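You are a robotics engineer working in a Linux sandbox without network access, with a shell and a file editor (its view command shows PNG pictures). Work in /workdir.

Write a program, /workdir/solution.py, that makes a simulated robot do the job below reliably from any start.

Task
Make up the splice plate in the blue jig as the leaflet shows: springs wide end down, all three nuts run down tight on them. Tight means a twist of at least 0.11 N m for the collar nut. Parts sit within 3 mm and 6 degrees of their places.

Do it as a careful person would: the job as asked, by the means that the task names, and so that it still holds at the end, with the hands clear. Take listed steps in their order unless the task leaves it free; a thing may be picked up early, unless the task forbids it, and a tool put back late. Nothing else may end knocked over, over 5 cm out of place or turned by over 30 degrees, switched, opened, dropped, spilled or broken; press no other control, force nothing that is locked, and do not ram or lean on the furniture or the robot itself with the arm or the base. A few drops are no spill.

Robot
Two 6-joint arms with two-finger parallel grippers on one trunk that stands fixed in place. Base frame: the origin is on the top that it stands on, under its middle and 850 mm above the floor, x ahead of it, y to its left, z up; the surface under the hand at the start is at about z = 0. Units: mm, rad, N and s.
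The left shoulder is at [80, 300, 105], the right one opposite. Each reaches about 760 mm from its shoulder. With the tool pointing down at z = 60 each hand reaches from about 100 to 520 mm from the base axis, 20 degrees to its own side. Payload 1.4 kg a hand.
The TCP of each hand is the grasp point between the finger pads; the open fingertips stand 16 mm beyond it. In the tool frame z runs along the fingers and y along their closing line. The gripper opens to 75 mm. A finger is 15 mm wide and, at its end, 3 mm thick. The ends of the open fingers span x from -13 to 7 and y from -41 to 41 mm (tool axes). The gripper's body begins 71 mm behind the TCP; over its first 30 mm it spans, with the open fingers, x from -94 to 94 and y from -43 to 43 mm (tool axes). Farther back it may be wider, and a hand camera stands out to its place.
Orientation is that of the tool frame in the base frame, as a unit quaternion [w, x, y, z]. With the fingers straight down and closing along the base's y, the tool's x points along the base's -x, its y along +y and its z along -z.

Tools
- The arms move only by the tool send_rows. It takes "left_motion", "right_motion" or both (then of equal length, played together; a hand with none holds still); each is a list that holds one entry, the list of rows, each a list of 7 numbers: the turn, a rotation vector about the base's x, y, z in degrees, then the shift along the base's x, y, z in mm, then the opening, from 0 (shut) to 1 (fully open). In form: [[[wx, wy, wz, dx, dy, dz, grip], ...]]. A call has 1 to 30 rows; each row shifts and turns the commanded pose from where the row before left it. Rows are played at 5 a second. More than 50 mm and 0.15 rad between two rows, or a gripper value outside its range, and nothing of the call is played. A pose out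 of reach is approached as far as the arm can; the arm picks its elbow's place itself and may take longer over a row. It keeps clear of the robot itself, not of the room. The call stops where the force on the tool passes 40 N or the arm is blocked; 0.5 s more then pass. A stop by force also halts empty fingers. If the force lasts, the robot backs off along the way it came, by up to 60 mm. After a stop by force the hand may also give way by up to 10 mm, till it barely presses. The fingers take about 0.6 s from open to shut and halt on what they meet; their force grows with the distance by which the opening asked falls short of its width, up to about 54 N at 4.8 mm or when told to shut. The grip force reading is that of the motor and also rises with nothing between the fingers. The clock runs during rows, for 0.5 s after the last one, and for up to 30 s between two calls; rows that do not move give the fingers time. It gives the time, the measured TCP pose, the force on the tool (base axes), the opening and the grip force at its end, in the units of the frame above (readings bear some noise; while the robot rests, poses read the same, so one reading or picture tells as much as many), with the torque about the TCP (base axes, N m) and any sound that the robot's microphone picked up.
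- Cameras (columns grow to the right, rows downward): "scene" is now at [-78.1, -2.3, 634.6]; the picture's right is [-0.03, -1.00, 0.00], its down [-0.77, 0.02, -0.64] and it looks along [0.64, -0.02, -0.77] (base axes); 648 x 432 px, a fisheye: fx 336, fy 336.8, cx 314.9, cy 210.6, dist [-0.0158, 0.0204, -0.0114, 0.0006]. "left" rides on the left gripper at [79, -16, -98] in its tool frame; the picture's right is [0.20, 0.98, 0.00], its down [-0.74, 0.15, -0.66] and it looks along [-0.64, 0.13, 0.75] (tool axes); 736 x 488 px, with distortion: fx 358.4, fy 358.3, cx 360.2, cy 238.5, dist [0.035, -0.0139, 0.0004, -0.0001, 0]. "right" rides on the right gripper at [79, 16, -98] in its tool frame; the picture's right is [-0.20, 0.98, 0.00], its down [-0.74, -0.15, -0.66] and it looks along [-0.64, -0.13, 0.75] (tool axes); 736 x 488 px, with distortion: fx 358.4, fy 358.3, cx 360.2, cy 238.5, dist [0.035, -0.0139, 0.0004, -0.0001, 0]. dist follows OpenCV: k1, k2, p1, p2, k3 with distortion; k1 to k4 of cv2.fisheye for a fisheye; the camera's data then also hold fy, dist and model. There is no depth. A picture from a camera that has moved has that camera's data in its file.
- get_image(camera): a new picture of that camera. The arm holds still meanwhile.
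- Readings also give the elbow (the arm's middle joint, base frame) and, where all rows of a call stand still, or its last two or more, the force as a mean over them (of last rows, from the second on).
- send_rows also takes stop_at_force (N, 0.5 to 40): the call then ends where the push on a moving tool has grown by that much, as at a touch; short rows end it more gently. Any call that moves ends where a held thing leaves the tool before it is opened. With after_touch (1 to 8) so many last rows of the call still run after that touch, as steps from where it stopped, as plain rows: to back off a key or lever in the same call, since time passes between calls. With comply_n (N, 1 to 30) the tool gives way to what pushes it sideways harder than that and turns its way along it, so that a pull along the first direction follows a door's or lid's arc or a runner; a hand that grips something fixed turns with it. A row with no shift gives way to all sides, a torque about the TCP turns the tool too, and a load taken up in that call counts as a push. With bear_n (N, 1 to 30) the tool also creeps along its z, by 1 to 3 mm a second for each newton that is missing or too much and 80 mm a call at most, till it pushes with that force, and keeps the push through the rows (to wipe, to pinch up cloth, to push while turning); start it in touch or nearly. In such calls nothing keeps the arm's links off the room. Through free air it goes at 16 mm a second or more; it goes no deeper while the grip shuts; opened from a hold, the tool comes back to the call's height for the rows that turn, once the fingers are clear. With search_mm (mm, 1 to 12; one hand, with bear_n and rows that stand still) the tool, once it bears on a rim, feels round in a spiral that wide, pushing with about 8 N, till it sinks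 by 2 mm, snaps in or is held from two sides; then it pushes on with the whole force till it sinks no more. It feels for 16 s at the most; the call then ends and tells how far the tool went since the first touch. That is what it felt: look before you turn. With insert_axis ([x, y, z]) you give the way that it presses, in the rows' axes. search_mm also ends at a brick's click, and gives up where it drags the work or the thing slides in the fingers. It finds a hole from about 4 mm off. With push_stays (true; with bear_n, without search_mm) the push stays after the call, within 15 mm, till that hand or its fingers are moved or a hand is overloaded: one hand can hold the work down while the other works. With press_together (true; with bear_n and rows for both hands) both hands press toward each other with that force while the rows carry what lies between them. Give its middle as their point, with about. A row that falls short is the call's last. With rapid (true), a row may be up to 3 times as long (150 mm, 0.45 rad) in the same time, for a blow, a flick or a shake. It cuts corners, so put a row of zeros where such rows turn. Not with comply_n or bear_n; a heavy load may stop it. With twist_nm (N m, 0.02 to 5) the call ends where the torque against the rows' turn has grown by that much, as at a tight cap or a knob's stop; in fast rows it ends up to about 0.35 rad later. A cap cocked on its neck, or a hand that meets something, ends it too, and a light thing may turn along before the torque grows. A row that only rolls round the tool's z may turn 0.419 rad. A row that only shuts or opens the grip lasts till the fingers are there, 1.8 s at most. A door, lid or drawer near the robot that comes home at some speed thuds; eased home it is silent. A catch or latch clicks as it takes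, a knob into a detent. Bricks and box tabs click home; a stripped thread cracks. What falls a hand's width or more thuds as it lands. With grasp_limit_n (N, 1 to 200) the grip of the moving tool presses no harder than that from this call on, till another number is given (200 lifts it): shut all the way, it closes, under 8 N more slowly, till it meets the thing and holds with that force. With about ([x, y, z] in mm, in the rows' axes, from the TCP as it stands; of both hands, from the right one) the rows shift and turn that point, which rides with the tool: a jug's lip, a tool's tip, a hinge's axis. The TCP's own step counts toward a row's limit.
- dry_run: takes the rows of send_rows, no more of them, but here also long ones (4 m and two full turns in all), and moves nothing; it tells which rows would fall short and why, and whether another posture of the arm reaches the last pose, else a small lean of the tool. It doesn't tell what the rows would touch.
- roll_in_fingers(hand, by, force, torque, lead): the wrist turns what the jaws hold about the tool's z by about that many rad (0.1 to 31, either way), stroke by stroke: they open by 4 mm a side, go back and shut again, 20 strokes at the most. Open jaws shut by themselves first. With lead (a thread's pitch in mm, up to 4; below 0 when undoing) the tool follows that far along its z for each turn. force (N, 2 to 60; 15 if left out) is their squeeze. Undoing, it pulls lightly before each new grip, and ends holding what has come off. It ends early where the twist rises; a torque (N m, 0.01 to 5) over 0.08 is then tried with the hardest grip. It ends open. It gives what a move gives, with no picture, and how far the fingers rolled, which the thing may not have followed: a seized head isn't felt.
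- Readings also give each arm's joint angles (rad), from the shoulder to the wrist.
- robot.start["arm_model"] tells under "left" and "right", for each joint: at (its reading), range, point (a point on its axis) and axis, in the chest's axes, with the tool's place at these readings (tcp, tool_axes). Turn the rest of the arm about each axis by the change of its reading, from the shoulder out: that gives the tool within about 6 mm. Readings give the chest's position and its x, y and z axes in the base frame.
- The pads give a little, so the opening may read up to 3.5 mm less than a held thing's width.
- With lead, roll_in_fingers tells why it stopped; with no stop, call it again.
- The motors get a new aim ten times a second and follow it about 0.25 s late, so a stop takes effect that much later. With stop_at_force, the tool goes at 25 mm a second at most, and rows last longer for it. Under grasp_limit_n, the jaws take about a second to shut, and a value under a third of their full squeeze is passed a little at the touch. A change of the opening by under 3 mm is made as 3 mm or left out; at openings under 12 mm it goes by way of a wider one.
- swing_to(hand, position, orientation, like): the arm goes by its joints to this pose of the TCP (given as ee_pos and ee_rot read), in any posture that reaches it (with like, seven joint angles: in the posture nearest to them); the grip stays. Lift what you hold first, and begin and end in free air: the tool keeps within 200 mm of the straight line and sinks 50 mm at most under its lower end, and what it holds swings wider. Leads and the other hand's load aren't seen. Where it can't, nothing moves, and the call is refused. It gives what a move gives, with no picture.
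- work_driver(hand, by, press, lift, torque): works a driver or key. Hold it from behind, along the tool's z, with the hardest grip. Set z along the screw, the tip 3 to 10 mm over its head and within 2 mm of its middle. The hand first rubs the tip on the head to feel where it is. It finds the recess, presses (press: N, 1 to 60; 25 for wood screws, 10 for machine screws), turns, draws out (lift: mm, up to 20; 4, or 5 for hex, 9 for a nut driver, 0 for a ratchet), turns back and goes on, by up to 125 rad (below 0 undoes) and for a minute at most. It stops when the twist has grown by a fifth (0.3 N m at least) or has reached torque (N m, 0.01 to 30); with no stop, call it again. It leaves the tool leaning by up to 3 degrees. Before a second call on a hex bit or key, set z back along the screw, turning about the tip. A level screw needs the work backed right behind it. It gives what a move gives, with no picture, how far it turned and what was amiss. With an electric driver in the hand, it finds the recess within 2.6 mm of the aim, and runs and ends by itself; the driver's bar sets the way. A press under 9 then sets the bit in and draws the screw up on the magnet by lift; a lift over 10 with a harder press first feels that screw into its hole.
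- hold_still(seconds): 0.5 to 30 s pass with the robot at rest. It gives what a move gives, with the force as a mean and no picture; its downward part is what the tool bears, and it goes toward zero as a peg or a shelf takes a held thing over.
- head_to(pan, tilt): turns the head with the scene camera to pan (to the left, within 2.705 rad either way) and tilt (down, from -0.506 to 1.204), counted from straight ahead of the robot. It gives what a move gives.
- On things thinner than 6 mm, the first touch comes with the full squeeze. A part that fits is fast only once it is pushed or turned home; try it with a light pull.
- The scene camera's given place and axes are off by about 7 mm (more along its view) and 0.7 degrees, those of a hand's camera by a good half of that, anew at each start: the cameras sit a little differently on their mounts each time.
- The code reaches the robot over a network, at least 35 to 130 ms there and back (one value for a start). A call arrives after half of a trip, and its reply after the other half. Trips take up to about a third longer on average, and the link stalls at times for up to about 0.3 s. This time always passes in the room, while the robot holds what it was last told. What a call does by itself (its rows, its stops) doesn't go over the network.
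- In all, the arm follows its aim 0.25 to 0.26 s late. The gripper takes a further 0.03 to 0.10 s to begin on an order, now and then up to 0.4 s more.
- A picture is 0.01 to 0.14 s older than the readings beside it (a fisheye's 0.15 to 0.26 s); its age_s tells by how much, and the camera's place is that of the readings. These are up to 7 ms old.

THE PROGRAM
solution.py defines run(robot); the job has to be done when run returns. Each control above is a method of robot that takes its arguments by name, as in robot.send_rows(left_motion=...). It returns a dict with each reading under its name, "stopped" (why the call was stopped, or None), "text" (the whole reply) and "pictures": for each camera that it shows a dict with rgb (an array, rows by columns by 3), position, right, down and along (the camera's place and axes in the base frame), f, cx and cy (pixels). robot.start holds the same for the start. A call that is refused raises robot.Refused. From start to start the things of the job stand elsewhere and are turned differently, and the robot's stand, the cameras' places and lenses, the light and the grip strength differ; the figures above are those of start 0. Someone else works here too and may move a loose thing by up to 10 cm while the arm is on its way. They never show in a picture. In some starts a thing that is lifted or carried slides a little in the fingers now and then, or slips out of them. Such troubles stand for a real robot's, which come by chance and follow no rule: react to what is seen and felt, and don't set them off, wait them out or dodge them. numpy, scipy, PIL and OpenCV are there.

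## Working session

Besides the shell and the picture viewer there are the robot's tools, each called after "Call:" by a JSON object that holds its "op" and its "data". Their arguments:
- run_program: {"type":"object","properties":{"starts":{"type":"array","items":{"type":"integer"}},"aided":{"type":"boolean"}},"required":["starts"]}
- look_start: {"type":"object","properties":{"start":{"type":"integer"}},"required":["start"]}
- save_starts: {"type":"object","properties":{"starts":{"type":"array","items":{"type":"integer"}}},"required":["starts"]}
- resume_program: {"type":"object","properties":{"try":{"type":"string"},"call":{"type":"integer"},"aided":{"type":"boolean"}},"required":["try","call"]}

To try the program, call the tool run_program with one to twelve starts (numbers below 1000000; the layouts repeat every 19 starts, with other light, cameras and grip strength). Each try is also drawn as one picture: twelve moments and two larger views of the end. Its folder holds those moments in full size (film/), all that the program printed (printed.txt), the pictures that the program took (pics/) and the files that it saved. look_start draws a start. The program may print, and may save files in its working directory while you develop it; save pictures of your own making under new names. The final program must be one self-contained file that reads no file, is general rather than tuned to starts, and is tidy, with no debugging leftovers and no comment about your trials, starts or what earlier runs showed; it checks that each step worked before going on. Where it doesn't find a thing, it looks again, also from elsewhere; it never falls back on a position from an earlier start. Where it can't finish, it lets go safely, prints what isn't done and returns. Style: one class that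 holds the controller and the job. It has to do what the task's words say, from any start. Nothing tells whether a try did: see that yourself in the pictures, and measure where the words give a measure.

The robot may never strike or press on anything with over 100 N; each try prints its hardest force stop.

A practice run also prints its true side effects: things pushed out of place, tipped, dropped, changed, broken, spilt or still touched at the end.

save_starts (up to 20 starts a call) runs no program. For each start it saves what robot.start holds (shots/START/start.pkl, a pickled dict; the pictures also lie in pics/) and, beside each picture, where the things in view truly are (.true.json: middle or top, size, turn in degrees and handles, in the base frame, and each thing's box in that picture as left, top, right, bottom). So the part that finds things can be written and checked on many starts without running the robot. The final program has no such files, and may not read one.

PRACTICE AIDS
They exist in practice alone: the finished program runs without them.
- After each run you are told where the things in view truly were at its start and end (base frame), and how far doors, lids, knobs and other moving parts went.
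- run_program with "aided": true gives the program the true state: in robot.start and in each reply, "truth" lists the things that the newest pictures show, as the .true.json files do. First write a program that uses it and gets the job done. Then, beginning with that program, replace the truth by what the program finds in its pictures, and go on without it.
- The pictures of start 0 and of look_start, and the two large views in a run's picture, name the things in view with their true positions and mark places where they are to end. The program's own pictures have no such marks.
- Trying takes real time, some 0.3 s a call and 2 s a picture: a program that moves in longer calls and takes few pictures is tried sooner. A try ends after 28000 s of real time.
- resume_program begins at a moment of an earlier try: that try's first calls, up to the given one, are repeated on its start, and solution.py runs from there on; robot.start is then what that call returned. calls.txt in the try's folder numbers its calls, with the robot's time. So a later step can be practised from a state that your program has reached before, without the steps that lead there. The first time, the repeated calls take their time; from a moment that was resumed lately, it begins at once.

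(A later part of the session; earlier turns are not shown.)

```bash
cd /workdir/src; cat 65_moves.py 70_measure.py
```

```text
    # ---------------------------------------------------------------------------- choosing a move

    def awkwardness(self, arm, pose, opening, thing, give=0.0):
        """The cost of having the hand at a pose by a thing; infinite where it lacks more room than give."""
        cost = self.strain(arm, pose)
        if cost == np.inf:
            return cost
        spare, ground = self.room([pose], opening, but=thing)
        lack = max(0.0, -spare, -ground - 3)
        return cost + 1.5 * max(0.0, 7 - spare) + max(0.0, -ground) + 10 * lack if lack <= give else np.inf

    def grips(self, thing, most_lean=180, give=0.0):
        """The grips that the arms can take on a loose thing, the easiest first."""
        kind, up, tilt, found = thing.kind, thing.pose[2, :3], lean_of(thing.pose), []
        level_line = bearing(up) if 8 < tilt < 172 else 0.0
        for way in kind.holds:
            down, depth = -EZ, way.depth
            if tilt > 60:
                down, depth = -up, min(depth, apply(thing.pose, EZ * way.level)[2] - lowest(kind, thing.pose) - 0.6)
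            for yaw, lean in product(np.arange(0, 360, way.step) + level_line * (way.step < 20),
                                     [lean for lean in way.leans if abs(lean) <= most_lean]):
                rotation = pointing(yaw, lean)
                (_, across, along), (x, _, z) = up @ rotation, down @ rotation
                if along > -0.55 or abs(across) > 0.33 or z < 0.3:
                    continue
                bite = min(way.bite, (depth - max(FINGER_NEAR * x, FINGER_FAR[-1] * x)) / z)
                pose = pose_of(EZ * way.level - rotation[:, 2] * (FINGER_TIP - bite), rotation)
                tool = thing.pose @ pose
                # Fingers that close across the plate would find no floor beside a washer that lies on it.
                if kind is WASHER and on_jig(thing) and abs(tool[1, 1]) < 0.9:
                    continue
                cost = way.cost + np.degrees(np.arccos(min(-along, 1))) / 5 + 25 * abs(across)
                cost += 6 * sum(np.linalg.norm(step_between(tool, other)) < 20 for other in self.tried)
                if tilt < 60:
                    # The camera sees a bolt's head best when the fingers close along it.
                    cost += abs(lean) / 12 + 5 * rotation[1, 1] ** 2 if kind is BOLT else abs(lean) / 4
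                found += [SimpleNamespace(arm=arm, pose=pose, hold=way, lean=lean, give=give, taking=None,
                                          opening=way.width + spare, cost=cost + self.detour(arm, tool) + extra)
                          for arm, (spare, extra) in product(self.working(), ((19, 0), (11, 4)))]
        return sorted(found, key=lambda grip: grip.cost)

    def detour(self, arm, pose):
        """The cost of turning a hand that is already near to this pose; the most for one that is not."""
        step = step_between(arm.last_view, pose)
        return 6.0 if np.linalg.norm(step[:3]) > 90 else min(6.0, np.linalg.norm(step[3:]) / 4)

    def best_move(self, thing, grips, goals_for):
        """Of the grips the one that is best both to take and to reach one of its goals with; or None."""
        best, onward = (np.inf, None), {}
        for grip in grips:
            if grip.cost >= best[0]:
                break
            if grip.taking is None:
                pose = thing.pose @ grip.pose
                grip.taking = self.strain(grip.arm, backed(pose, 25)) / 2
                if grip.taking < np.inf:
                    grip.taking += self.awkwardness(grip.arm, pose, grip.opening, thing, grip.give)
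            key = (grip.arm.side, id(grip.hold), grip.lean, round(bearing(grip.pose[:3, 1])) % thing.kind.repeat)
            if grip.cost + grip.taking < best[0]:
                if key not in onward:
                    onward[key], _ = self.best_goal(grip.arm, thing, inverse(grip.pose), goals_for(grip),
                                                    grip.hold.width + 11)
                best = min(best, (grip.cost + grip.taking + onward[key], grip), key=lambda found: found[0])
        return best[1] and SimpleNamespace(grip=best[1], goals_for=goals_for, direct=False)

    def best_goal(self, arm, thing, held, goals, opening):
        """Of the poses for a part that is held so, the cost of the best and that pose."""
        best = (np.inf, None)
        for cost, goal in goals:
            pose = goal @ inverse(held)
            if cost < best[0] and pose[2, 2] < -0.5:
                roll = self.joints_at(arm, pose)[5]
                cost += self.strain(arm, shifted(pose, EZ * 12)) / 2 + abs(roll + (1.6 if thing.kind is NUT else 0))
                if cost < best[0]:
                    cost += self.awkwardness(arm, pose, opening, thing)
                best = min(best, (cost, goal), key=lambda found: found[0])
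        return best

    @staticmethod
    def seats(kind, place):
        """The like poses of a part as it enters its place, each with its cost."""
        height = max(kind.seat, kind.mouth - 20) + 3
        return [(0.0, pose_of((0, place, height), turn(EZ, yaw + 90))) for yaw in range(0, 360, kind.repeat)]

    def direct_move(self, thing, place):
        """The best move that takes an upright thing straight to a place, or None."""
        kind = thing.kind
        arms = [self.nearest_arm(EY * place)] if kind is NUT else self.arms
        grips = [grip for grip in self.grips(thing, kind.most_lean)
                 if grip.hold.width == kind.holds[0].width and any(grip.arm is arm for arm in arms)]
        return self.best_move(thing, grips, lambda _: self.seats(kind, place))

    def relay_spots(self, thing, place):
        """Free points on the board from which a part can be taken straight to a place, each with its cost."""
        arm, now = self.nearest_arm(EY * place), thing.pose
        base, parts, spots = self.base_of(arm), np.vstack([self.parts_about(thing), *self.vacated[-3:]]), []
        for x, y in product((-66, -20, 30, 190), range(-390, 391, 30)):
            spot = np.array([x, y, BOARD_TOP])
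            distance = np.linalg.norm(spot - now[:3, 3])
            spare = min(self.fixed_room(spot + shift_grid(20, 10) + [0, 0, 9]),
                        np.linalg.norm(parts[:, :2] - spot[:2], axis=1).min() - 30)
            if spare > 6 and np.linalg.norm(spot - base) > 170 and (distance > 25 or lean_of(now) > 8):
                strain = self.strain(arm, pose_of(spot + [0, 0, 22], pointing(bearing(spot - base))))
                thing.pose = pose_of(spot)
                if strain < np.inf and self.direct_move(thing, place):
                    spots.append((strain + max(0.0, 25 - spare) / 2 + distance / 60, spot))
                thing.pose = now
        return sorted(spots, key=lambda spot: spot[0])

    def working(self):
        return [arm for arm in self.arms if arm.calibrated]

    def nearest_arm(self, point):
        return min(self.working(), key=lambda arm: np.linalg.norm(point - self.base_of(arm)))

    def base_of(self, arm):
        return apply(self.footing(self.state), [*arm.base, 0])

    def lay_goals(self, kind, grip, tilts, spots, headings=HEADINGS):
        """Poses on the spots for a gripped part, tilted about the fingers' closing line toward the headings."""
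        goals, reaches = [], [np.linalg.norm(spot - self.base_of(grip.arm)) for _, spot in spots]
        near = [(cost + max(0.0, reach - 360) / 10, spot) for (cost, spot), reach in zip(spots, reaches) if reach < 470]
        for (cost, spot), tilt in product(sorted(near, key=lambda spot: spot[0])[:4], tilts):
            rotation = turn(EY, tilt) @ turn(EZ, 90 - bearing(grip.pose[:3, 1]))
            drop = lowest(kind, pose_of((0, 0, 0), rotation))
            for heading in headings:
                pose = pose_of((0, 0, -drop), turn(EZ, heading + 180 * (tilt < 0)) @ rotation)
                goals.append((cost + abs(tilt) / 4, shifted(pose, spot - middle(kind, pose) * [1, 1, 0])))
        return sorted(goals, key=lambda goal: goal[0])

    def stand_up(self, thing, grips, spots):
        """The best move that leaves a thing upright on one of the spots, or None."""
        return self.best_move(thing, grips, partial(self.lay_goals, thing.kind, tilts=thing.kind.rights_from, spots=spots))

    def turn_over(self, thing, grips, spots):
        """A move that leaves a thing on its side, where and how it can then be stood up; or None."""
        kind, now, tilts = thing.kind, thing.pose, (thing.kind.side, -thing.kind.side)
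        for spot, heading in product(spots[:12:2], range(0, 360, 45)):
            goals_for = partial(self.lay_goals, kind, tilts=tilts, spots=[spot], headings=[heading])
            move = self.best_move(thing, grips, goals_for)
            if move:
                thing.pose = goals_for(move.grip)[0][1]
                onward = self.stand_up(thing, self.grips(thing), spots)
                thing.pose = now
                if onward and onward.grip.taking < 12:
                    return move
        return None

    def plan(self, thing, place):
        """The next move for a loose thing: into the jig if it can, else to where it lies better; or None."""
        kind = thing.kind
        move = (lean_of(thing.pose) < 8 or kind in (PLATE, WASHER)) and self.direct_move(thing, place)
        if move:
            move.direct = True
        if move or kind is PLATE:
            return move
        spots = self.relay_spots(thing, place)
        # Where there is no grip with room to spare, the fingers may feel their way until they touch.
        for give in (0.0, 2.0, 4.5, 7.0):
            grips = self.grips(thing, give=give)
            move = self.stand_up(thing, grips, spots) or (kind.side and self.turn_over(thing, grips, spots))
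            if move:
                return move
        return None

    # --------------------------------------------------------------------------------- measuring

    @staticmethod
    def refit(view, thing, screen=None):
        """A loose thing fitted anew, near to where and how it was last seen."""
        kind, level = thing.kind, abs(thing.pose[2, 2]) > 0.99
        poses = [pose_of(thing.pose[:3, 3], rotation) for family in kind.attitudes for rotation in family
                 if level and rotation[2, 2] * thing.pose[2, 2] > 0.98]
        poses = poses or [nudged(thing.pose, np.r_[0, 0, 0, 0, 0, yaw]) for yaw in (-4, 0, 4)]
        tilt = 0.7 if level else 4
        return best_fit(view, kind, poses, shift_grid(13, 1), (3, 3, 2, tilt, tilt, 15), screen)

    def locate(self, view, thing, doubt=False):
        """Measures a loose thing in a close picture that does not hide it; in doubt, also how it may lie otherwise."""
        kind, screen = thing.kind, self.screen(view.arm, view.tool)
        if shown_share(view, thing, screen) < 0.5 and not on_jig(thing):
            return
        rest = view if kind is PLATE or on_jig(thing) else self.quiet(view, thing)
        best = self.refit(rest, thing, screen)
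        enough = FAIR if on_jig(thing) else SURE if not doubt else 0.75 if lean_of(thing.pose) < 8 else np.inf
        if best.match < enough:
            other = (find_plate(view) if kind is PLATE else
                     recognise(self.quiet(view, thing), middle(kind, thing.pose), [kind], self.ground, 16))
            best = other if other.match > max(FAINT, best.match - 0.04 * doubt) else best
        if best.match < FAINT and (best.match < TRACE or thing.match < FAIR or is_bare_board(view, best)):
            self.forget(thing)
            self.scan(view)
            raise RuntimeError(f'the {kind.name} is no longer where it was seen')
        same = np.linalg.norm(middle(kind, best.pose) - middle(kind, thing.pose)) < 8
        thing.pose, thing.match = best.pose, max(best.match, same * thing.match)
        # A thing that was misjudged from afar may be known twice.
        for other in without(self.loose, thing):
            if other.kind is kind and gap(other.pose, thing.pose) < 70 and shown_share(view, other, screen) > 0.8:
                if self.refit(hushed(view, fixture_edges(), [thing]), other, screen).match < TRACE:
                    self.loose = without(self.loose, other)

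    def forget(self, thing):
        """Drops a thing from those that are known; if it was surely there, it is sought round that place."""
        self.loose = without(self.loose, thing)
        self.vacated.append(middle(thing.kind, thing.pose))
        if thing.match > FAIR:
            self.lost_at = self.vacated[-1]

    def check_load(self, view):
        """Measures how the held part lies in the fingers, in which it may have slid or swung."""
        arm, tool = view.arm, view.tool
        kind, pose = arm.held.kind, tool @ arm.held.pose
        bare = SimpleNamespace(**{**vars(view), 'clear': np.ones_like(view.clear)})
        others = self.screen(arm, tool, arm.held)

        def screen(points):
            return np.minimum(finger_solid(apply(inverse(tool), points), view.opening) - 0.8, others(points))

        across, pad = tool[:3, 1], backed(tool, 3 - FINGER_TIP)
        down = unit(-EZ + across[2] * across)
        axes = np.array([np.cross(across, down), across, down]).T
        sigmas = (2, 0.5, 1.5, 0.7, 2.5, 4 if kind in (BOLT, SPRING) else 0.7)
        depths, yaws = (range(-6, 31, 3), (-20, 0, 20)) if kind is BOLT else (range(-6, 10, 3), [0])
        best = refined(bare, kind, pose, sigmas, screen, axes)
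        for slides, pitches, margin in ((depths if kind is BOLT else [0], [0], 0.04), (depths, [0], 0.1),
                                        (depths, [-4, 4] if kind is PLATE else [-30, -14, 14, 30], 0.14)):
            if margin < 0.1 or best.match < 0.38:
                starts = [nudged(pad, np.r_[slide * down, pitch * across]) @ inverse(pad) @ pose
                          @ pose_of(rotation=turn(EZ, yaw)) for slide, pitch, yaw in product(slides, pitches, yaws)]
                other = best_fit(bare, kind, starts, shift_grid(5, 0.7, [axes[:, 0]]), sigmas, screen, axes)
                best = other if other.match > max(best.match + margin, FAINT) else best
        arm.held.match = best.match
        if best.match > TRACE:
            arm.held.pose = inverse(tool) @ best.pose

    def check_bolt(self, view, place):
        """Measures where the tip of the bolt at a place is, by what shows of it above the other parts."""
        bolt, *above = [thing for thing in self.fitted if thing.place == place or thing.kind is PLATE]
        top = max(thing.kind.seat + thing.kind.height for thing in above)
        others = self.screen(view.arm, view.tool, bolt)
        upright = pose_of((*bolt.pose[:2, 3], BOLT.seat), turn(EZ, 90))
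        fit = refined(view, BOLT, upright, (1.2, 1.2, 0.3, 0.3, 0.3, 2),
                      lambda points: np.minimum(others(points), points[..., 2] - top - 1))
        if fit.match > 0.3:
            bolt.pose = fit.pose
        return apply(bolt.pose, EZ * BOLT.height)[:2]

    def check_seat(self, view, kind, place):
        """The part of this kind as a picture shows it at a place: on its seat, or stuck on its way there."""
        screen, rotations = self.screen(view.arm, view.tool), [turn(EZ, 90)]
        if kind in (SPRING, NUT):
            rotations = kind.attitudes[0]
        heights = np.arange(kind.seat, NUT_DOWN - 1, -2.5) if kind is NUT else [kind.seat]
        poses = [pose_of((0, place, height), rotation) for height, rotation in product(heights, rotations)]
        sigmas = (2, 2, 1.5 if kind is NUT else 0.3, 0.7, 0.7, 15 if len(rotations) > 1 else 2)
        seated = best_fit(view, kind, poses, shift_grid(2 if kind in (BOLT, NUT) else 5, 0.7), sigmas, screen)
        if kind is not BOLT:
            return seated
        poses = [nudged(pose_of((0, place, height), turn(EZ, 90)), np.r_[0, 0, 0, turn_step])
                 for height, turn_step in product((FRAME_TOP - 4, FRAME_TOP), shift_grid(20, 10))]
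        stuck = best_fit(view, kind, poses, shift_grid(4, 1), (2, 2, 1, 4, 4, 6), screen)
        return stuck if stuck.match > seated.match + 0.06 else seated

    def inspect_place(self, kind, place, seen=NOTHING):
        """The best sight of a part of this kind at a place, from as many sides as it takes."""
        for swing in SWINGS:
            view = seen.match < FAIR and self.inspect_point(np.array([0, place, kind.seat + 10]), 190, swing)
            if view:
                seen = best_of([seen, self.check_seat(view, kind, place)])
        return seen
```

```bash
cd /workdir/src; cat 75_handle.py 80_nuts.py 85_job.py
```

```text
    # ---------------------------------------------------------------------------------- handling

    def approach(self, thing, place):
        """Brings a hand over a loose thing and measures it; returns the move that is planned for it."""
        glances = 0
        for visit in range(5):
            before = thing.pose
            move = (visit or thing.failures < 2 or has_entered(thing, place)) and self.plan(thing, place)
            if move:
                arm = move.grip.arm
                arm.grip = min(1.0, move.grip.opening / FULL_OPENING)
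                self.travel(arm, backed(before @ move.grip.pose, APPROACH))
                view = self.look(arm)
            elif glances < 2:
                glances += 1
                view = self.inspect_point(middle(thing.kind, before), 210, SWINGS[(thing.failures + glances + 1) % 3])
            else:
                break
            if view:
                self.locate(view, thing, doubt=True)
            if move and self.follow(thing, before, move.grip):
                return move
        raise RuntimeError(f'the {thing.kind.name} cannot be gripped where it lies')

    def follow(self, thing, before, grip):
        """Carries a grip over to a thing's new measure; tells whether that is near enough for the grip to do."""
        repeat = thing.kind.repeat if thing.kind.repeat > 15 and lean_of(before) < 60 else 2
        goal = max((thing.pose @ pose_of(rotation=turn(EZ, own)) for own in range(0, 360, repeat)),
                   key=lambda pose: np.sum(pose[:3, :3] * before[:3, :3])) @ grip.pose
        step, grip.pose = step_between(before @ grip.pose, goal), inverse(thing.pose) @ goal
        return (np.linalg.norm(step[:3]) < 14 and np.linalg.norm(step[3:]) < 12
                and self.awkwardness(grip.arm, goal, grip.opening, thing, grip.give + 2) < np.inf)

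    def take(self, thing, grip):
        """Closes the hand on a loose thing that it is over."""
        arm, kind, before = grip.arm, thing.kind, thing.pose
        self.glide(arm, backed(before @ grip.pose, kind.height - grip.hold.level + grip.hold.bite + 6), 8, rest=1)
        self.locate(self.look(arm), thing)
        goal = pose_of(middle(kind, thing.pose) - middle(kind, before)) @ before @ grip.pose
        self.tried.append(goal)
        # A part that lies flat is gripped with the fingertips just off what it lies on, which they feel for.
        beyond = 3.5 if grip.hold.bite < 3 else 0.0
        short = self.advance(arm, backed(goal, -beyond), goal[:3, 2], free=4 + beyond)
        if short > 8:
            raise RuntimeError(f'the fingers met something on their way to the {kind.name}')
        if beyond:
            self.ease_off(arm)
        elif short < 1:
            self.settle(arm, goal, 1.5, 2)
        self.set_opening(arm, 0, grasp_limit_n=kind.squeeze)
        if abs(self.opening(arm) - grip.hold.width) > 3.5:
            raise RuntimeError(f'the fingers closed badly on the {kind.name}')
        held, yaw = inverse(self.tool(arm)) @ thing.pose, bearing(thing.pose[:3, 0])
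        held[1, 3] -= apply(held, EZ * grip.hold.level)[1]
        arm.held = SimpleNamespace(kind=kind, pose=held, width=self.opening(arm), home=thing.pose,
                                   facing=turn(EZ, yaw - wrapped(yaw - 90, kind.repeat)), failures=thing.failures)
        self.loose, self.tried = without(self.loose, thing), self.tried[:-1]

    def ease_off(self, arm):
        """Raises the tool until it has just left what it pressed on."""
        start = self.tool(arm)[2, 3]
        for _ in range(6):
            if self.tool(arm)[2, 3] < start + 0.4:
                self.play(arm, [np.r_[0, 0, 0.6, 0, 0, 0]])

    def lift(self, arm, height=30.0):
        self.glide(arm, self.eased(arm, shifted(self.tool(arm), EZ * height)), 6)

    def withdraw(self, arm, wider=14.0):
        """Opens the fingers and draws the hand back along them."""
        self.set_opening(arm, self.opening(arm) + wider)
        self.glide(arm, backed(self.tool(arm), 25), 6)
        self.glide(arm, self.eased(arm, backed(self.tool(arm), APPROACH - 25)), 10, rest=1)

    def let_go(self, arm):
        """Leaves the held thing where it is, among the loose ones, and returns it."""
        thing, arm.held = arm.held, None
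        thing.pose, thing.match = self.tool(arm) @ thing.pose, 1.0
        self.loose.append(thing)
        self.withdraw(arm)
        return thing

    def lay_down(self, arm, goals_for):
        """Sets the held part down at the best of the poses that suit its grip, else where it came from."""
        self.check_load(self.look(arm))
        goals = goals_for(SimpleNamespace(arm=arm, pose=inverse(arm.held.pose)))
        _, goal = self.best_goal(arm, arm.held, arm.held.pose, goals, self.opening(arm) + 12)
        goal = arm.held.home if goal is None else goal
        self.travel(arm, shifted(goal, EZ * 40) @ inverse(arm.held.pose))
        self.check_load(self.look(arm))
        self.glide(arm, shifted(goal, EZ * 14) @ inverse(arm.held.pose), 8)
        for _ in range(3):
            if self.advance(arm, shifted(goal, EZ * -12) @ inverse(arm.held.pose)) < 18:
                break
        thing = self.let_go(arm)
        self.locate(self.look(arm), thing, doubt=True)

    @staticmethod
    def over(arm, spot, height):
        """The tool's pose that holds its part upright over a spot, with its underside at a height."""
        return pose_of((*spot, height), arm.held.facing) @ inverse(arm.held.pose)

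    def underside(self, arm):
        return (self.tool(arm) @ arm.held.pose)[2, 3]

    def wriggle(self, arm):
        """Presses the held part lightly, and circles and twists it, so that it slips off a rim that it sticks on."""
        start, share = self.underside(arm), np.linspace(0, 1, 25)
        swell, angle, zero = np.sin(np.pi * share), 4 * np.pi * share, np.zeros(25)
        path = np.c_[2.8 * swell * np.cos(angle), 2.8 * swell * np.sin(angle), -PRESS * np.minimum(1, 5 * share),
                     zero, zero, arm.held.kind.twist * swell * np.sin(1.5 * angle)]
        self.play(arm, [*np.diff(path, axis=0), STILL])
        self.play(arm, [np.r_[0, 0, 0.8 * max(0.0, PRESS + self.underside(arm) - start), 0, 0, 0]])

    def enter(self, arm, place):
        """Brings the held part over its place and feels it into the pocket or onto the bolt."""
        kind, spot = arm.held.kind, (0, place)
        _, seat = self.best_goal(arm, arm.held, arm.held.pose, self.seats(kind, place), self.opening(arm) + 12)
        if seat is None:
            raise RuntimeError(f'the {kind.name} lies awkwardly in the fingers')
        arm.held.facing = seat[:3, :3]
        self.travel(arm, self.over(arm, spot, kind.mouth + 32))
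        view = self.look(arm)
        self.check_load(view)
        if kind not in (BOLT, PLATE):
            spot = self.check_bolt(view, place)
        for aim in np.add(spot, ((0, 0), (0, 0), (1.5, 0), (-1.5, 0), (0, 1.5), (0, -1.5))):
            self.advance(arm, self.over(arm, aim, kind.mouth + 7), free=3)
            self.check_load(self.look(arm))
            inside = self.over(arm, aim, kind.mouth - 6)
            if self.advance(arm, inside, gate=7.5, press=kind is NUT) > 2 and kind is not NUT:
                self.wriggle(arm)
                self.advance(arm, inside, gate=np.inf)
            if self.underside(arm) < entry_height(kind):
                return
            self.glide(arm, self.over(arm, aim, kind.mouth + 16), 6)
        raise RuntimeError(f'the {kind.name} does not enter its place')

    def lower(self, arm, place):
        """Brings a part that has entered its place down on the middle of its seat."""
        kind, spot = arm.held.kind, (0, place)
        gate = np.inf if kind in (BOLT, PLATE) else None
        if kind is not BOLT:
            self.advance(arm, self.over(arm, spot, kind.seat + 7), gate=gate, free=3)
            self.check_load(self.look(arm))
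            self.settle(arm, self.over(arm, spot, max(self.underside(arm), kind.seat + 4)), 0.6, 4)
        for allowance in (3, 4.5, 4.5):
            self.advance(arm, self.over(arm, spot, kind.seat - 10), gate=gate)
            if self.underside(arm) < kind.seat + allowance:
                if kind is not PLATE:
                    self.settle(arm, self.over(arm, spot, self.underside(arm) + 0.5), 0.6, 4)
                return
            if gate:
                self.wriggle(arm)
        raise RuntimeError(f'the {kind.name} does not go down to its seat')

    def lower_washer(self, arm, place):
        """Brings a washer down its bolt. The fingertips reach below it, and stay off the plate lest they drag it."""
        for clearance in (4.0, 2.2):
            tips = apply(self.tool(arm), hand_points(round(self.opening(arm))))[:, 2].min()
            goal = self.over(arm, (0, place), WASHER.seat + clearance + max(0.0, self.underside(arm) - tips))
            if self.advance(arm, goal, free=3) > 5:
                raise RuntimeError('the washer does not go down to its seat')
            if clearance > 3:
                self.check_load(self.look(arm))
        if lean_of(self.tool(arm) @ arm.held.pose) > 12:
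            raise RuntimeError('the washer has swung in the fingers')
        self.settle(arm, goal, 0.5, 4)

    def release(self, arm, place):
        """Lets go of a part on its seat, and measures how it sits there."""
        thing = self.let_go(arm)
        seen = self.inspect_place(thing.kind, place, self.check_seat(self.look(arm), thing.kind, place))
        if seen.match < FAINT:
            self.forget(thing)
            raise RuntimeError(f'the {thing.kind.name} has not stayed at its place')
        thing.pose = seen.pose
        return thing

    # ------------------------------------------------------------------------- running nuts down

    def stroke_limits(self, arm, place):
        """The highest and the lowest yaw of the tool between which the arm can turn a nut at a place."""
        spot = np.array([0, place, BOLT_TOP + 15])
        yaws = bearing(spot - self.base_of(arm)) + np.arange(-140, 141, 2)
        runs = groupby(yaws, lambda yaw: self.strain(arm, pose_of(spot, pointing(yaw))) < np.inf)
        longest = max((list(run) for free, run in runs if free), key=len)
        return longest[-1] - 2, longest[0] + 2

    def check_nut(self, view, nut, place):
        """Measures a nut on its bolt."""
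        poses = [pose_of((0, place, nut.pose[2, 3] + rise), rotation)
                 for rotation, rise in product(NUT.attitudes[0], (-1.5, 1.5))]
        fit = best_fit(view, NUT, poses, shift_grid(2.5, 0.7), (1, 1, 2, 0.7, 0.7, 15))
        if fit.match < FAINT:
            raise RuntimeError('the nut is no longer on its bolt')
        nut.pose = shifted(fit.pose, EZ * (nut.pose[2, 3] - fit.pose[2, 3]) / 3)

    def regrip(self, arm, nut, place, yaw, highest, squeeze):
        """Opens the fingers, goes back from a yaw as far as the arm can, and grips the nut's flats at a new yaw."""
        def over(heading):
            flats = NUT.holds[0]
            return pose_of(apply(nut.pose, EZ * flats.level) + EZ * (FINGER_TIP - flats.bite + 1), pointing(heading))

        def on_flats(heading):
            return min(highest, heading - wrapped(heading - bearing(nut.pose[:3, 0]), NUT.repeat))

        self.set_opening(arm, 36)
        start = on_flats(highest - 18)
        self.roll(arm, over(yaw), start - yaw, 16)
        self.check_nut(self.look(arm), nut, place)
        start = on_flats(start)
        for _ in range(2):
            self.settle(arm, over(start), 1.0, 3)
            self.set_opening(arm, 0, grasp_limit_n=squeeze)
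            excess = self.opening(arm) - NUT.holds[0].width
            if abs(excess) < 3.5:
                return start
            # The fingers have met the flange below the flats, or the bolt above them.
            nut.pose = shifted(nut.pose, EZ * 2.5 * np.sign(excess))
            self.set_opening(arm, 36)
        raise RuntimeError('the fingers closed badly on the nut')

    def run_down(self, arm, place):
        """Screws the held nut down, stroke by stroke, until it is down and resists a slow turn as well."""
        def yaw_near(expected):
            return expected + wrapped(bearing(-self.tool(arm)[:3, 0]) - expected)

        highest, lowest_yaw = self.stroke_limits(arm, place)
        nut, arm.held = arm.held, None
        nut.pose = self.tool(arm) @ nut.pose
        self.lost_at = nut.pose[:3, 3]
        yaw, run, stalls = yaw_near((highest + lowest_yaw) / 2), 0.0, 0
        for _ in range(24):
            degrees = max(lowest_yaw - yaw, -60 if stalls else -360)
            sink = -degrees / 360 * THREAD_LEAD + (1.5 if 0 < run < 700 else 0)
            ran = self.roll(arm, self.tool(arm), degrees, 4 if stalls else 16, sink, twist_nm=TIGHT)
            turned, stalls = yaw_near(yaw + degrees / 2) - yaw, 0 if ran else stalls + 1
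            nut.pose, run = nudged(nut.pose, np.r_[0, 0, turned / 360 * THREAD_LEAD, 0, 0, turned]), run - turned
            if stalls >= 2 and (run > 1500 or nut.pose[2, 3] < NUT_DOWN + 3):
                self.withdraw(arm)
                self.lost_at = None
                return nut
            yaw = self.regrip(arm, nut, place, yaw + turned, highest, 40 if stalls else 15)
        raise RuntimeError('the nut does not run down')

    # ----------------------------------------------------------------------------------- the job

    def next_part(self, kind, place):
        """The loose part to go on with: one that is at the place already, else the most promising."""
        def candidates():
            return [thing for thing in self.loose if thing.kind is kind]

        def away(thing):
            return np.linalg.norm(thing.pose[:2, 3] - (0, place)) > 25

        if self.lost_at is not None:
            lost_at, self.lost_at = self.lost_at, None
            if np.linalg.norm(lost_at[:2] - (0, place)) < 60:
                seen = self.inspect_place(kind, place)
                if seen.match > FAIR:
                    self.loose.append(seen)
            self.unseen = dict.fromkeys(SWINGS, LOOKOUTS[np.linalg.norm(LOOKOUTS - lost_at, axis=1).argsort()])
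            self.search([kind], FAIR, near=lost_at)
        if not any(promising(thing) for thing in candidates()):
            self.search([kind], FAINT)
        if not candidates():
            raise RuntimeError(f'no {kind.name} was found')
        return min(candidates(), key=lambda thing: (away(thing), thing.failures, thing.match < FAIR, -thing.pose[1, 3]))

    def attempt(self, kind, place):
        """Moves one part of a kind toward its place; tells whether it now sits there."""
        thing, leeway = self.next_part(kind, place), 0.35 * self.touch_ups
        if not sits(thing, place, leeway):
            entered = has_entered(thing, place)
            thing.failures, self.touch_ups = thing.failures + 1, self.touch_ups + entered
            move = self.approach(thing, place)
            arm, entered = move.grip.arm, has_entered(thing, place)
            self.take(thing, move.grip)
            if not move.direct:
                arm.held.failures = min(0, arm.held.failures - 2)
                self.lift(arm)
                self.lay_down(arm, move.goals_for)
                return False
            if not entered:
                self.lift(arm)
                self.enter(arm, place)
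            if kind is NUT:
                thing = self.run_down(arm, place)
            else:
                (self.lower_washer if kind is WASHER else self.lower)(arm, place)
                thing = self.release(arm, place)
                if not sits(thing, place, leeway):
                    return False
        thing.place = place
        self.loose = [other for other in self.loose if not clash(thing, other)]
        self.fitted.append(thing)
        return True

    def recover(self, place):
        """After trouble, sets down what a hand still holds and draws the hands up."""
        for arm in self.arms:
            if arm.held:
                kind = arm.held.kind
                self.glide(arm, self.lifted(arm, self.tool(arm)), 8)
                spots = [] if kind is PLATE else self.relay_spots(SimpleNamespace(kind=kind, pose=arm.held.home), place)
                self.lay_down(arm, partial(self.lay_goals, kind, tilts=kind.rights_from, spots=spots))
            elif not arm.parked and self.tool(arm)[2, 3] < TRAVEL_HEIGHT + 10:
                self.withdraw(arm, 12 if arm.grip == 0 else 0)

    def fit(self, kind, place):
        """Gets one part to its place, in spite of troubles on the way."""
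        trouble, self.tried, self.touch_ups = None, [], 0
        self.unseen = dict.fromkeys(SWINGS, LOOKOUTS)
        for _ in range(20):
            try:
                if trouble:
                    self.recover(place)
                trouble = None
                if self.attempt(kind, place):
                    return
            except self.troubles as error:
                trouble = error
        raise RuntimeError(trouble or f'the {kind.name} does not come to sit at its place')

    def stand_clear(self):
        """Leaves both hands empty and away from the work."""
        with suppress(*self.troubles):
            self.recover(0.0)
        for arm in self.arms:
            with suppress(*self.troubles):
                if arm.held:
                    self.advance(arm, shifted(self.tool(arm), -EZ * self.tool(arm)[2, 3]))
                    self.let_go(arm)
                self.park(arm)

    def work(self):
        """Does the whole job, and says how it ended."""
        try:
            self.find_jig()
            for arm in self.arms:
                self.calibrate(arm)
            if not self.working():
                raise RuntimeError('neither hand camera finds the jig')
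            self.search(STEPS, FAIR, swings=[0])
            for kind in STEPS:
                for place in POCKETS if kind.count > 1 else [0.0]:
                    self.fit(kind, place)
        except self.troubles as error:
            print(f'Stopped, as {error}.')
        self.stand_clear()
        undone = [(kind, kind.count - sum(thing.kind is kind for thing in self.fitted)) for kind in STEPS]
        if any(count for _, count in undone):
            print('Not fitted:', ', '.join(f'{count} x {kind.name}' for kind, count in undone if count))
        else:
            print('The splice plate is made up and its three nuts are tight.')


def run(robot):
    SpliceJob(robot).work()
```

```bash
cd /workdir/dev; cat devjob.py; cat sub.py; cat reg2.py; cat ck.py
```

```text
# ======================================================================= development harness only
import pickle, time, traceback, os, sys
np.set_printoptions(linewidth=200, suppress=True, precision=2)
KINDS = {'bare bolt': BOLT, 'splice plate': PLATE, 'dished washer': WASHER, 'cone spring': SPRING, 'collar nut': NUT}
TNAME = {k.name: n for n, k in KINDS.items()}
JIGS={0:(280,100),1:(280,100),2:(280,0),3:(280,100),4:(230,50),5:(280,500),6:(230,150),7:(280,50),8:(230,100),9:(280,150),10:(280,100),11:(280,150),12:(230,100),13:(230,0),14:(230,200),15:(230,50),16:(280,150),17:(280,100),18:(280,200)}
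START = int(os.getcwd().split('start')[-1].split('_')[0]); J = np.array([*JIGS[START % 19], 0.])
class Cap(Exception): pass
CAP = 2500
class Logged:
    def __init__(s, robot):
        s._r = robot; s.start = robot.start; s.Refused = robot.Refused; s.log = []; s.views = []
        s.tr = robot.start.get('truth'); s.n = 0
    def __getattr__(s, name):
        f = getattr(s._r, name)
        def call(**k):
            try: o = f(**k)
            except s.Refused as e:
                say('   REFUSED', s.n, name, str(e)[:300])
                if name != 'send_rows': raise
                o = f(**k, rapid=True)
            s.n += 1
            if o.get('time_s', 0) > CAP: raise Cap()
            e = {a: b for a, b in o.items() if a != 'pictures'}
            if o.get('truth'): s.tr = o['truth']
            s.log.append((name, s.n, k, e, 0))
            if 'reach' in o['text'] or 'at its end' in o['text']: say('   SHORT', s.n, [l for l in o['text'].split('\n') if 'reach' in l or 'its end' in l][0][:150])
            if 'ound' in o['text'].replace('round', '').replace('found', ''): say('   SOUND', s.n, [l for l in o['text'].split('\n') if 'ound' in l][0][:150])
            if o.get('stopped'): say('   STOP', s.n, name, o['stopped'])
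            return o
        return call
    def save(s): pickle.dump(s.log, open('log.pkl', 'wb')); pickle.dump(s.views, open('views.pkl', 'wb'))
LOGF = open('dev.txt', 'w')
def say(*a): print(*a, file=LOGF, flush=True)
def brief(job, arm, tag=''):
    r = job.reading; t = job.tool(arm)
    say(f"{job.robot.n:4d} t={r['time_s']:.0f} {tag:14s}", arm.side[0], t[:3, 3].round(1), (-t[:2, 2] * 57.3).round(1), 'yaw %.0f' % bearing(-t[:3, 0]), 'F', r[arm.side + '_wrist_force'], 'w', r[arm.side + '_width'], r[arm.side + '_gripper_force'])
class Pk(pickle.Pickler):
    def persistent_id(s, o): return o.name if any(o is k for k in KINDS.values()) else None
class Un(pickle.Unpickler):
    def persistent_load(s, n): return KINDS[TNAME[n]]
def checkpoint(job, tag):
    job.reading = job.robot.hold_still(seconds=0.5)
    Pk(open(f'ck_{tag}.pkl', 'wb')).dump({k: v for k, v in job.__dict__.items() if k not in ('robot', 'troubles')}); say('CHECKPOINT', tag, job.robot.n); job.robot.save()
def restore(R, path):
    job = Dev.__new__(Dev); job.__dict__.update(Un(open(path, 'rb')).load()); job.robot = R; job.troubles = (RuntimeError, ValueError, cv2.error, R.Refused); job.reading = R.start; return job
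def note(job): say('    ', [l for l in job.reading['text'].split('\n') if not l.startswith(('left_', 'right_', 'time_s', 'chest', 'head', 'truth'))])
def vs(job, kind, pose):
    c = middle(kind, pose); T = [t for t in job.robot.tr or [] if t['name'] == TNAME[kind.name]]
    o = f"{kind.name} {c.round(1)} lean {lean_of(pose):.1f} yaw {bearing(pose[:3, 0]):.0f}"
    if T:
        t = min(T, key=lambda t: np.linalg.norm(t['centre'] - J - c)); o += f" | true {t['centre'] - J} tilt {t['tilt']} yaw {t['yaw']}"
    return o
def truths(job, near=None):
    return [(t['name'].split()[1], (t['centre'] - J).astype(int).tolist(), t['tilt'], int(t['yaw'])) for t in job.robot.tr or [] if t['name'] in KINDS and (near is None or np.abs(t['centre'] - J - [0, near, 0])[:2].max() < 30)]
class Dev(SpliceJob):
    def stamp(self): return f"{self.robot.n:4d} t{self.reading['time_s']:.0f}"
    def look(self, arm):
        t1 = self.tool(arm); v = super().look(arm); R = self.robot
        R.views.append(dict(n=R.n, side=arm.side, pose=v.pose, tool=v.tool, opening=v.opening, anchored=v.anchored, truth=R.tr, mount=arm.mount,
                            held=arm.held and (arm.held.kind.name, arm.held.pose), fitted=[(t.kind.name, t.pose) for t in self.fitted],
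                            loose=[(t.kind.name, t.pose) for t in self.loose], tag=sys._getframe(1).f_code.co_name, jump=step_between(t1, v.tool)))
        v.n = R.n; v.jump = step_between(t1, v.tool)
        return v
    def calibrate(self, arm): super().calibrate(arm); say(self.stamp(), 'calibrated', arm.side, arm.calibrated)
    def note(self, thing):
        super().note(thing)
        if any(t is thing for t in self.loose): say(self.stamp(), ' note %.2f' % thing.match, vs(self, thing.kind, thing.pose))
    def search(self, *a, **k):
        say(self.stamp(), 'search', self.lost_at, [k.name for k in self.missing(a[1])]); super().search(*a, **k); say(self.stamp(), 'searched; missing', [k.name for k in self.missing(a[1])])
    def locate(self, view, thing, *a, **k):
        super().locate(view, thing, *a, **k); say(self.stamp(), ' locate %.2f' % thing.match, vs(self, thing.kind, thing.pose))
    def forget(self, thing): say(self.stamp(), ' FORGET %.2f' % thing.match, vs(self, thing.kind, thing.pose)); super().forget(thing)
    def check_load(self, view, *a, **k):
        h = view.arm.held; b = h.pose; super().check_load(view, *a, **k)
        say(self.stamp(), ' load %.2f' % h.match, 'd', step_between(b, h.pose).round(0), vs(self, h.kind, view.tool @ h.pose), 'jump', view.jump[:3].round(1))
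    def check_bolt(self, view, place):
        b = [t for t in self.fitted if t.place == place][0]; p = b.pose; o = super().check_bolt(view, place); say(self.stamp(), ' bolt', p is not b.pose, vs(self, BOLT, b.pose)); return o
    def wriggle(self, arm):
        z = self.underside(arm); super().wriggle(arm); say(self.stamp(), ' WRIGGLE %.1f -> %.1f' % (z, self.underside(arm)))
    def check_seat(self, view, kind, place):
        o = super().check_seat(view, kind, place); say(self.stamp(), ' seat %.2f' % o.match, o.kind and vs(self, kind, o.pose)); return o
    def check_nut(self, view, nut, place):
        b = nut.pose; super().check_nut(view, nut, place); say(self.stamp(), ' nut dz %.1f dyaw %.0f' % (nut.pose[2, 3] - b[2, 3], wrapped(bearing(nut.pose[:3, 0]) - bearing(b[:3, 0]), 60)), vs(self, NUT, nut.pose))
    def roll(self, arm, start, degrees, *a, **k):
        o = super().roll(arm, start, degrees, *a, **k); r = self.reading
        if degrees < 0: say(self.stamp(), ' roll %.0f' % degrees, o, 'tool', self.tool(arm)[:3, 3].round(1), 'w', r[arm.side + '_width'], 'F', r[arm.side + '_wrist_force'], 'Tz', r[arm.side + '_wrist_torque'][2])
        return o
    def advance(self, arm, goal, *a, **k):
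        n = self.robot.n; o = super().advance(arm, goal, *a, **k); say(self.stamp(), f' adv {self.robot.n - n} short {o:.1f} miss', step_between(goal, self.tool(arm))[:3].round(1), 'F', self.reading[arm.side + '_wrist_force']); return o
    def plan(self, thing, place):
        m = super().plan(thing, place); g = m and m.grip
        say(self.stamp(), ' plan', thing.kind.name, place, g and (g.arm.side, 'lean', g.lean, 'lvl', g.hold.level, 'bite', g.hold.bite, 'open', g.opening, 'give', g.give, 'direct' if m.direct else 'relay')); return m
    def take(self, thing, grip):
        try: super().take(thing, grip)
        finally: say(self.stamp(), ' width', self.opening(grip.arm))
    def let_go(self, arm):
        o = super().let_go(arm); say(self.stamp(), ' let go', vs(self, o.kind, o.pose)); return o
    def attempt(self, kind, place):
        say(self.stamp(), 'ATTEMPT', kind.name, place, 'cpu %.0f' % time.process_time())
        try: return super().attempt(kind, place)
        except Exception as e: say(self.stamp(), 'TROUBLE', repr(e), [f.name for f in traceback.extract_tb(e.__traceback__)][1:]); raise
    def recover(self, place):
        try: return super().recover(place)
        except Exception as e: say(self.stamp(), 'TROUBLE in recover', repr(e)); raise
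    def fit(self, kind, place):
        if any(t.kind is kind and t.place == place for t in self.fitted): return
        checkpoint(self, f'{kind.name}{place:.0f}'); super().fit(kind, place); say(self.stamp(), 'FITTED', kind.name, place, truths(self, place))
def run(robot):
    R = Logged(robot); job = restore(R, RESUME) if RESUME else Dev(R)
    try: main(R, job)
    except Exception as e: say(traceback.format_exc()); print('EXC', repr(e))
    say('END', job.stamp(), 'cpu %.0f' % time.process_time(), truths(job)); R.save()
RESUME = None
import re
def sub(f,a,b):
    f='/workdir/src/'+f; s=open(f).read(); assert s.count(a)==1,(f,a,s.count(a)); open(f,'w').write(s.replace(a,b))
def func(f,name,text,indent='    '):
    """replaces a whole function/method (with its decorator)"""
    f='/workdir/src/'+f; s=open(f).read()
    m=re.search(r'^(%s@\w+.*\n)?%sdef %s\(.*?(?=^\n+%s(def |@|# -)|^\n\n\S|\Z)'%(indent,indent,name,indent),s,flags=re.S|re.M) if False else None
    L=s.split('\n'); i=[k for k,l in enumerate(L) if l.startswith(f'{indent}def {name}(')]; assert len(i)==1,(f,name); i=i[0]; j=i+1
    while j<len(L) and (not L[j].strip() or L[j].startswith(indent+' ')): j+=1
    while not L[j-1].strip(): j-=1
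    if L[i-1].startswith(indent+'@'): i-=1
    new=text.strip('\n').split('\n') if text else []
    if not text: j+=1 if indent else 2
    open(f,'w').write('\n'.join(L[:i]+new+L[j:]))
# re-register views with extra landmarks; error of parts against truth
from seatview import *
def rereg(job,v,mode,reaches=(4.5,4,3,2,2)):
    r=v.rec; mount=r['mount']; expected=nudged(r['tool'],-r['jump']); stiffness=spread(1.8,1.8,1.8,.5,.5,.5)
    v.pose=r['tool']@mount; eye=v.pose[:3,3]; solid=job.screen(v.arm,r['tool'])
    E=[unhidden(board_edges(),eye,solid,300),unhidden(jig_edges(eye),eye,solid,60)]
    for t in job.fitted:
        if t.kind is PLATE and 'p' in mode:
            e=rectangle(0,0,24.45,120,42.9,4); E.append(unhidden(e[abs(e[:,4])>.9],eye,job.screen(v.arm,r['tool'],t),60))
        if t.kind is BOLT and 'b' in mode:
            e=part_edges(v,BOLT,pose_of((0,t.place,26),turn(EZ,90)),job.screen(v.arm,r['tool'],t)); E.append(e[e[:,2]>50])
    tool=r['tool']
    for reach in reaches:
        found=[find_edges(v,e,reach) for e in E]; found=[(p,d,-g) for p,d,g in found]
        step,_=solve_step(found,tool[:3,3],stiffness,step_between(expected,tool),reach/2.5); tool=nudged(tool,step); v.pose=tool@mount
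    v.tool=tool
if __name__=='__main__':
  kind=BYNAME[sys.argv[1]]; rows={}
  for run in sorted(glob.glob('/workdir/runs/015_*')):
    if run.endswith('74'): continue
    for r in recs(run):
        if r['tag']!='release' or not r['loose'] or r['loose'][-1][0]!=kind.name: continue
        job,v=mk(r); place=round(r['loose'][-1][1][1,3]/100)*100
        for mode in ('','p','b','pb'):
            rereg(job,v,mode)
            t=job.check_seat(v,kind,place); c=middle(kind,t.pose); T=truth(run,r,kind,c)
            if abs(T[0])>6 or abs(T[1]-place)>6 or T[2]>60: continue
            x=unit((v.pose[:3,3]-c)[:2]); A=np.array([x,[-x[1],x[0]]])
            rows.setdefault(mode,[]).append(np.r_[A@(c-T)[:2],t.match,int(run[-2:]),r['n']])
  for m,v in rows.items():
    v=np.array(v); print(kind.name,repr(m),v[:,:3].mean(0),v[:,:2].std(0),v[np.abs(v[:,:2]).max(1)>1.6].round(1).tolist())
from lib import *
class Un(pickle.Unpickler):
    def persistent_load(s,n): return BYNAME[n]
def load(run,tag):
    job=SpliceJob.__new__(SpliceJob); job.__dict__.update(Un(open(f'/workdir/runs/{run}/ck_{tag}.pkl','rb')).load()); return job
```

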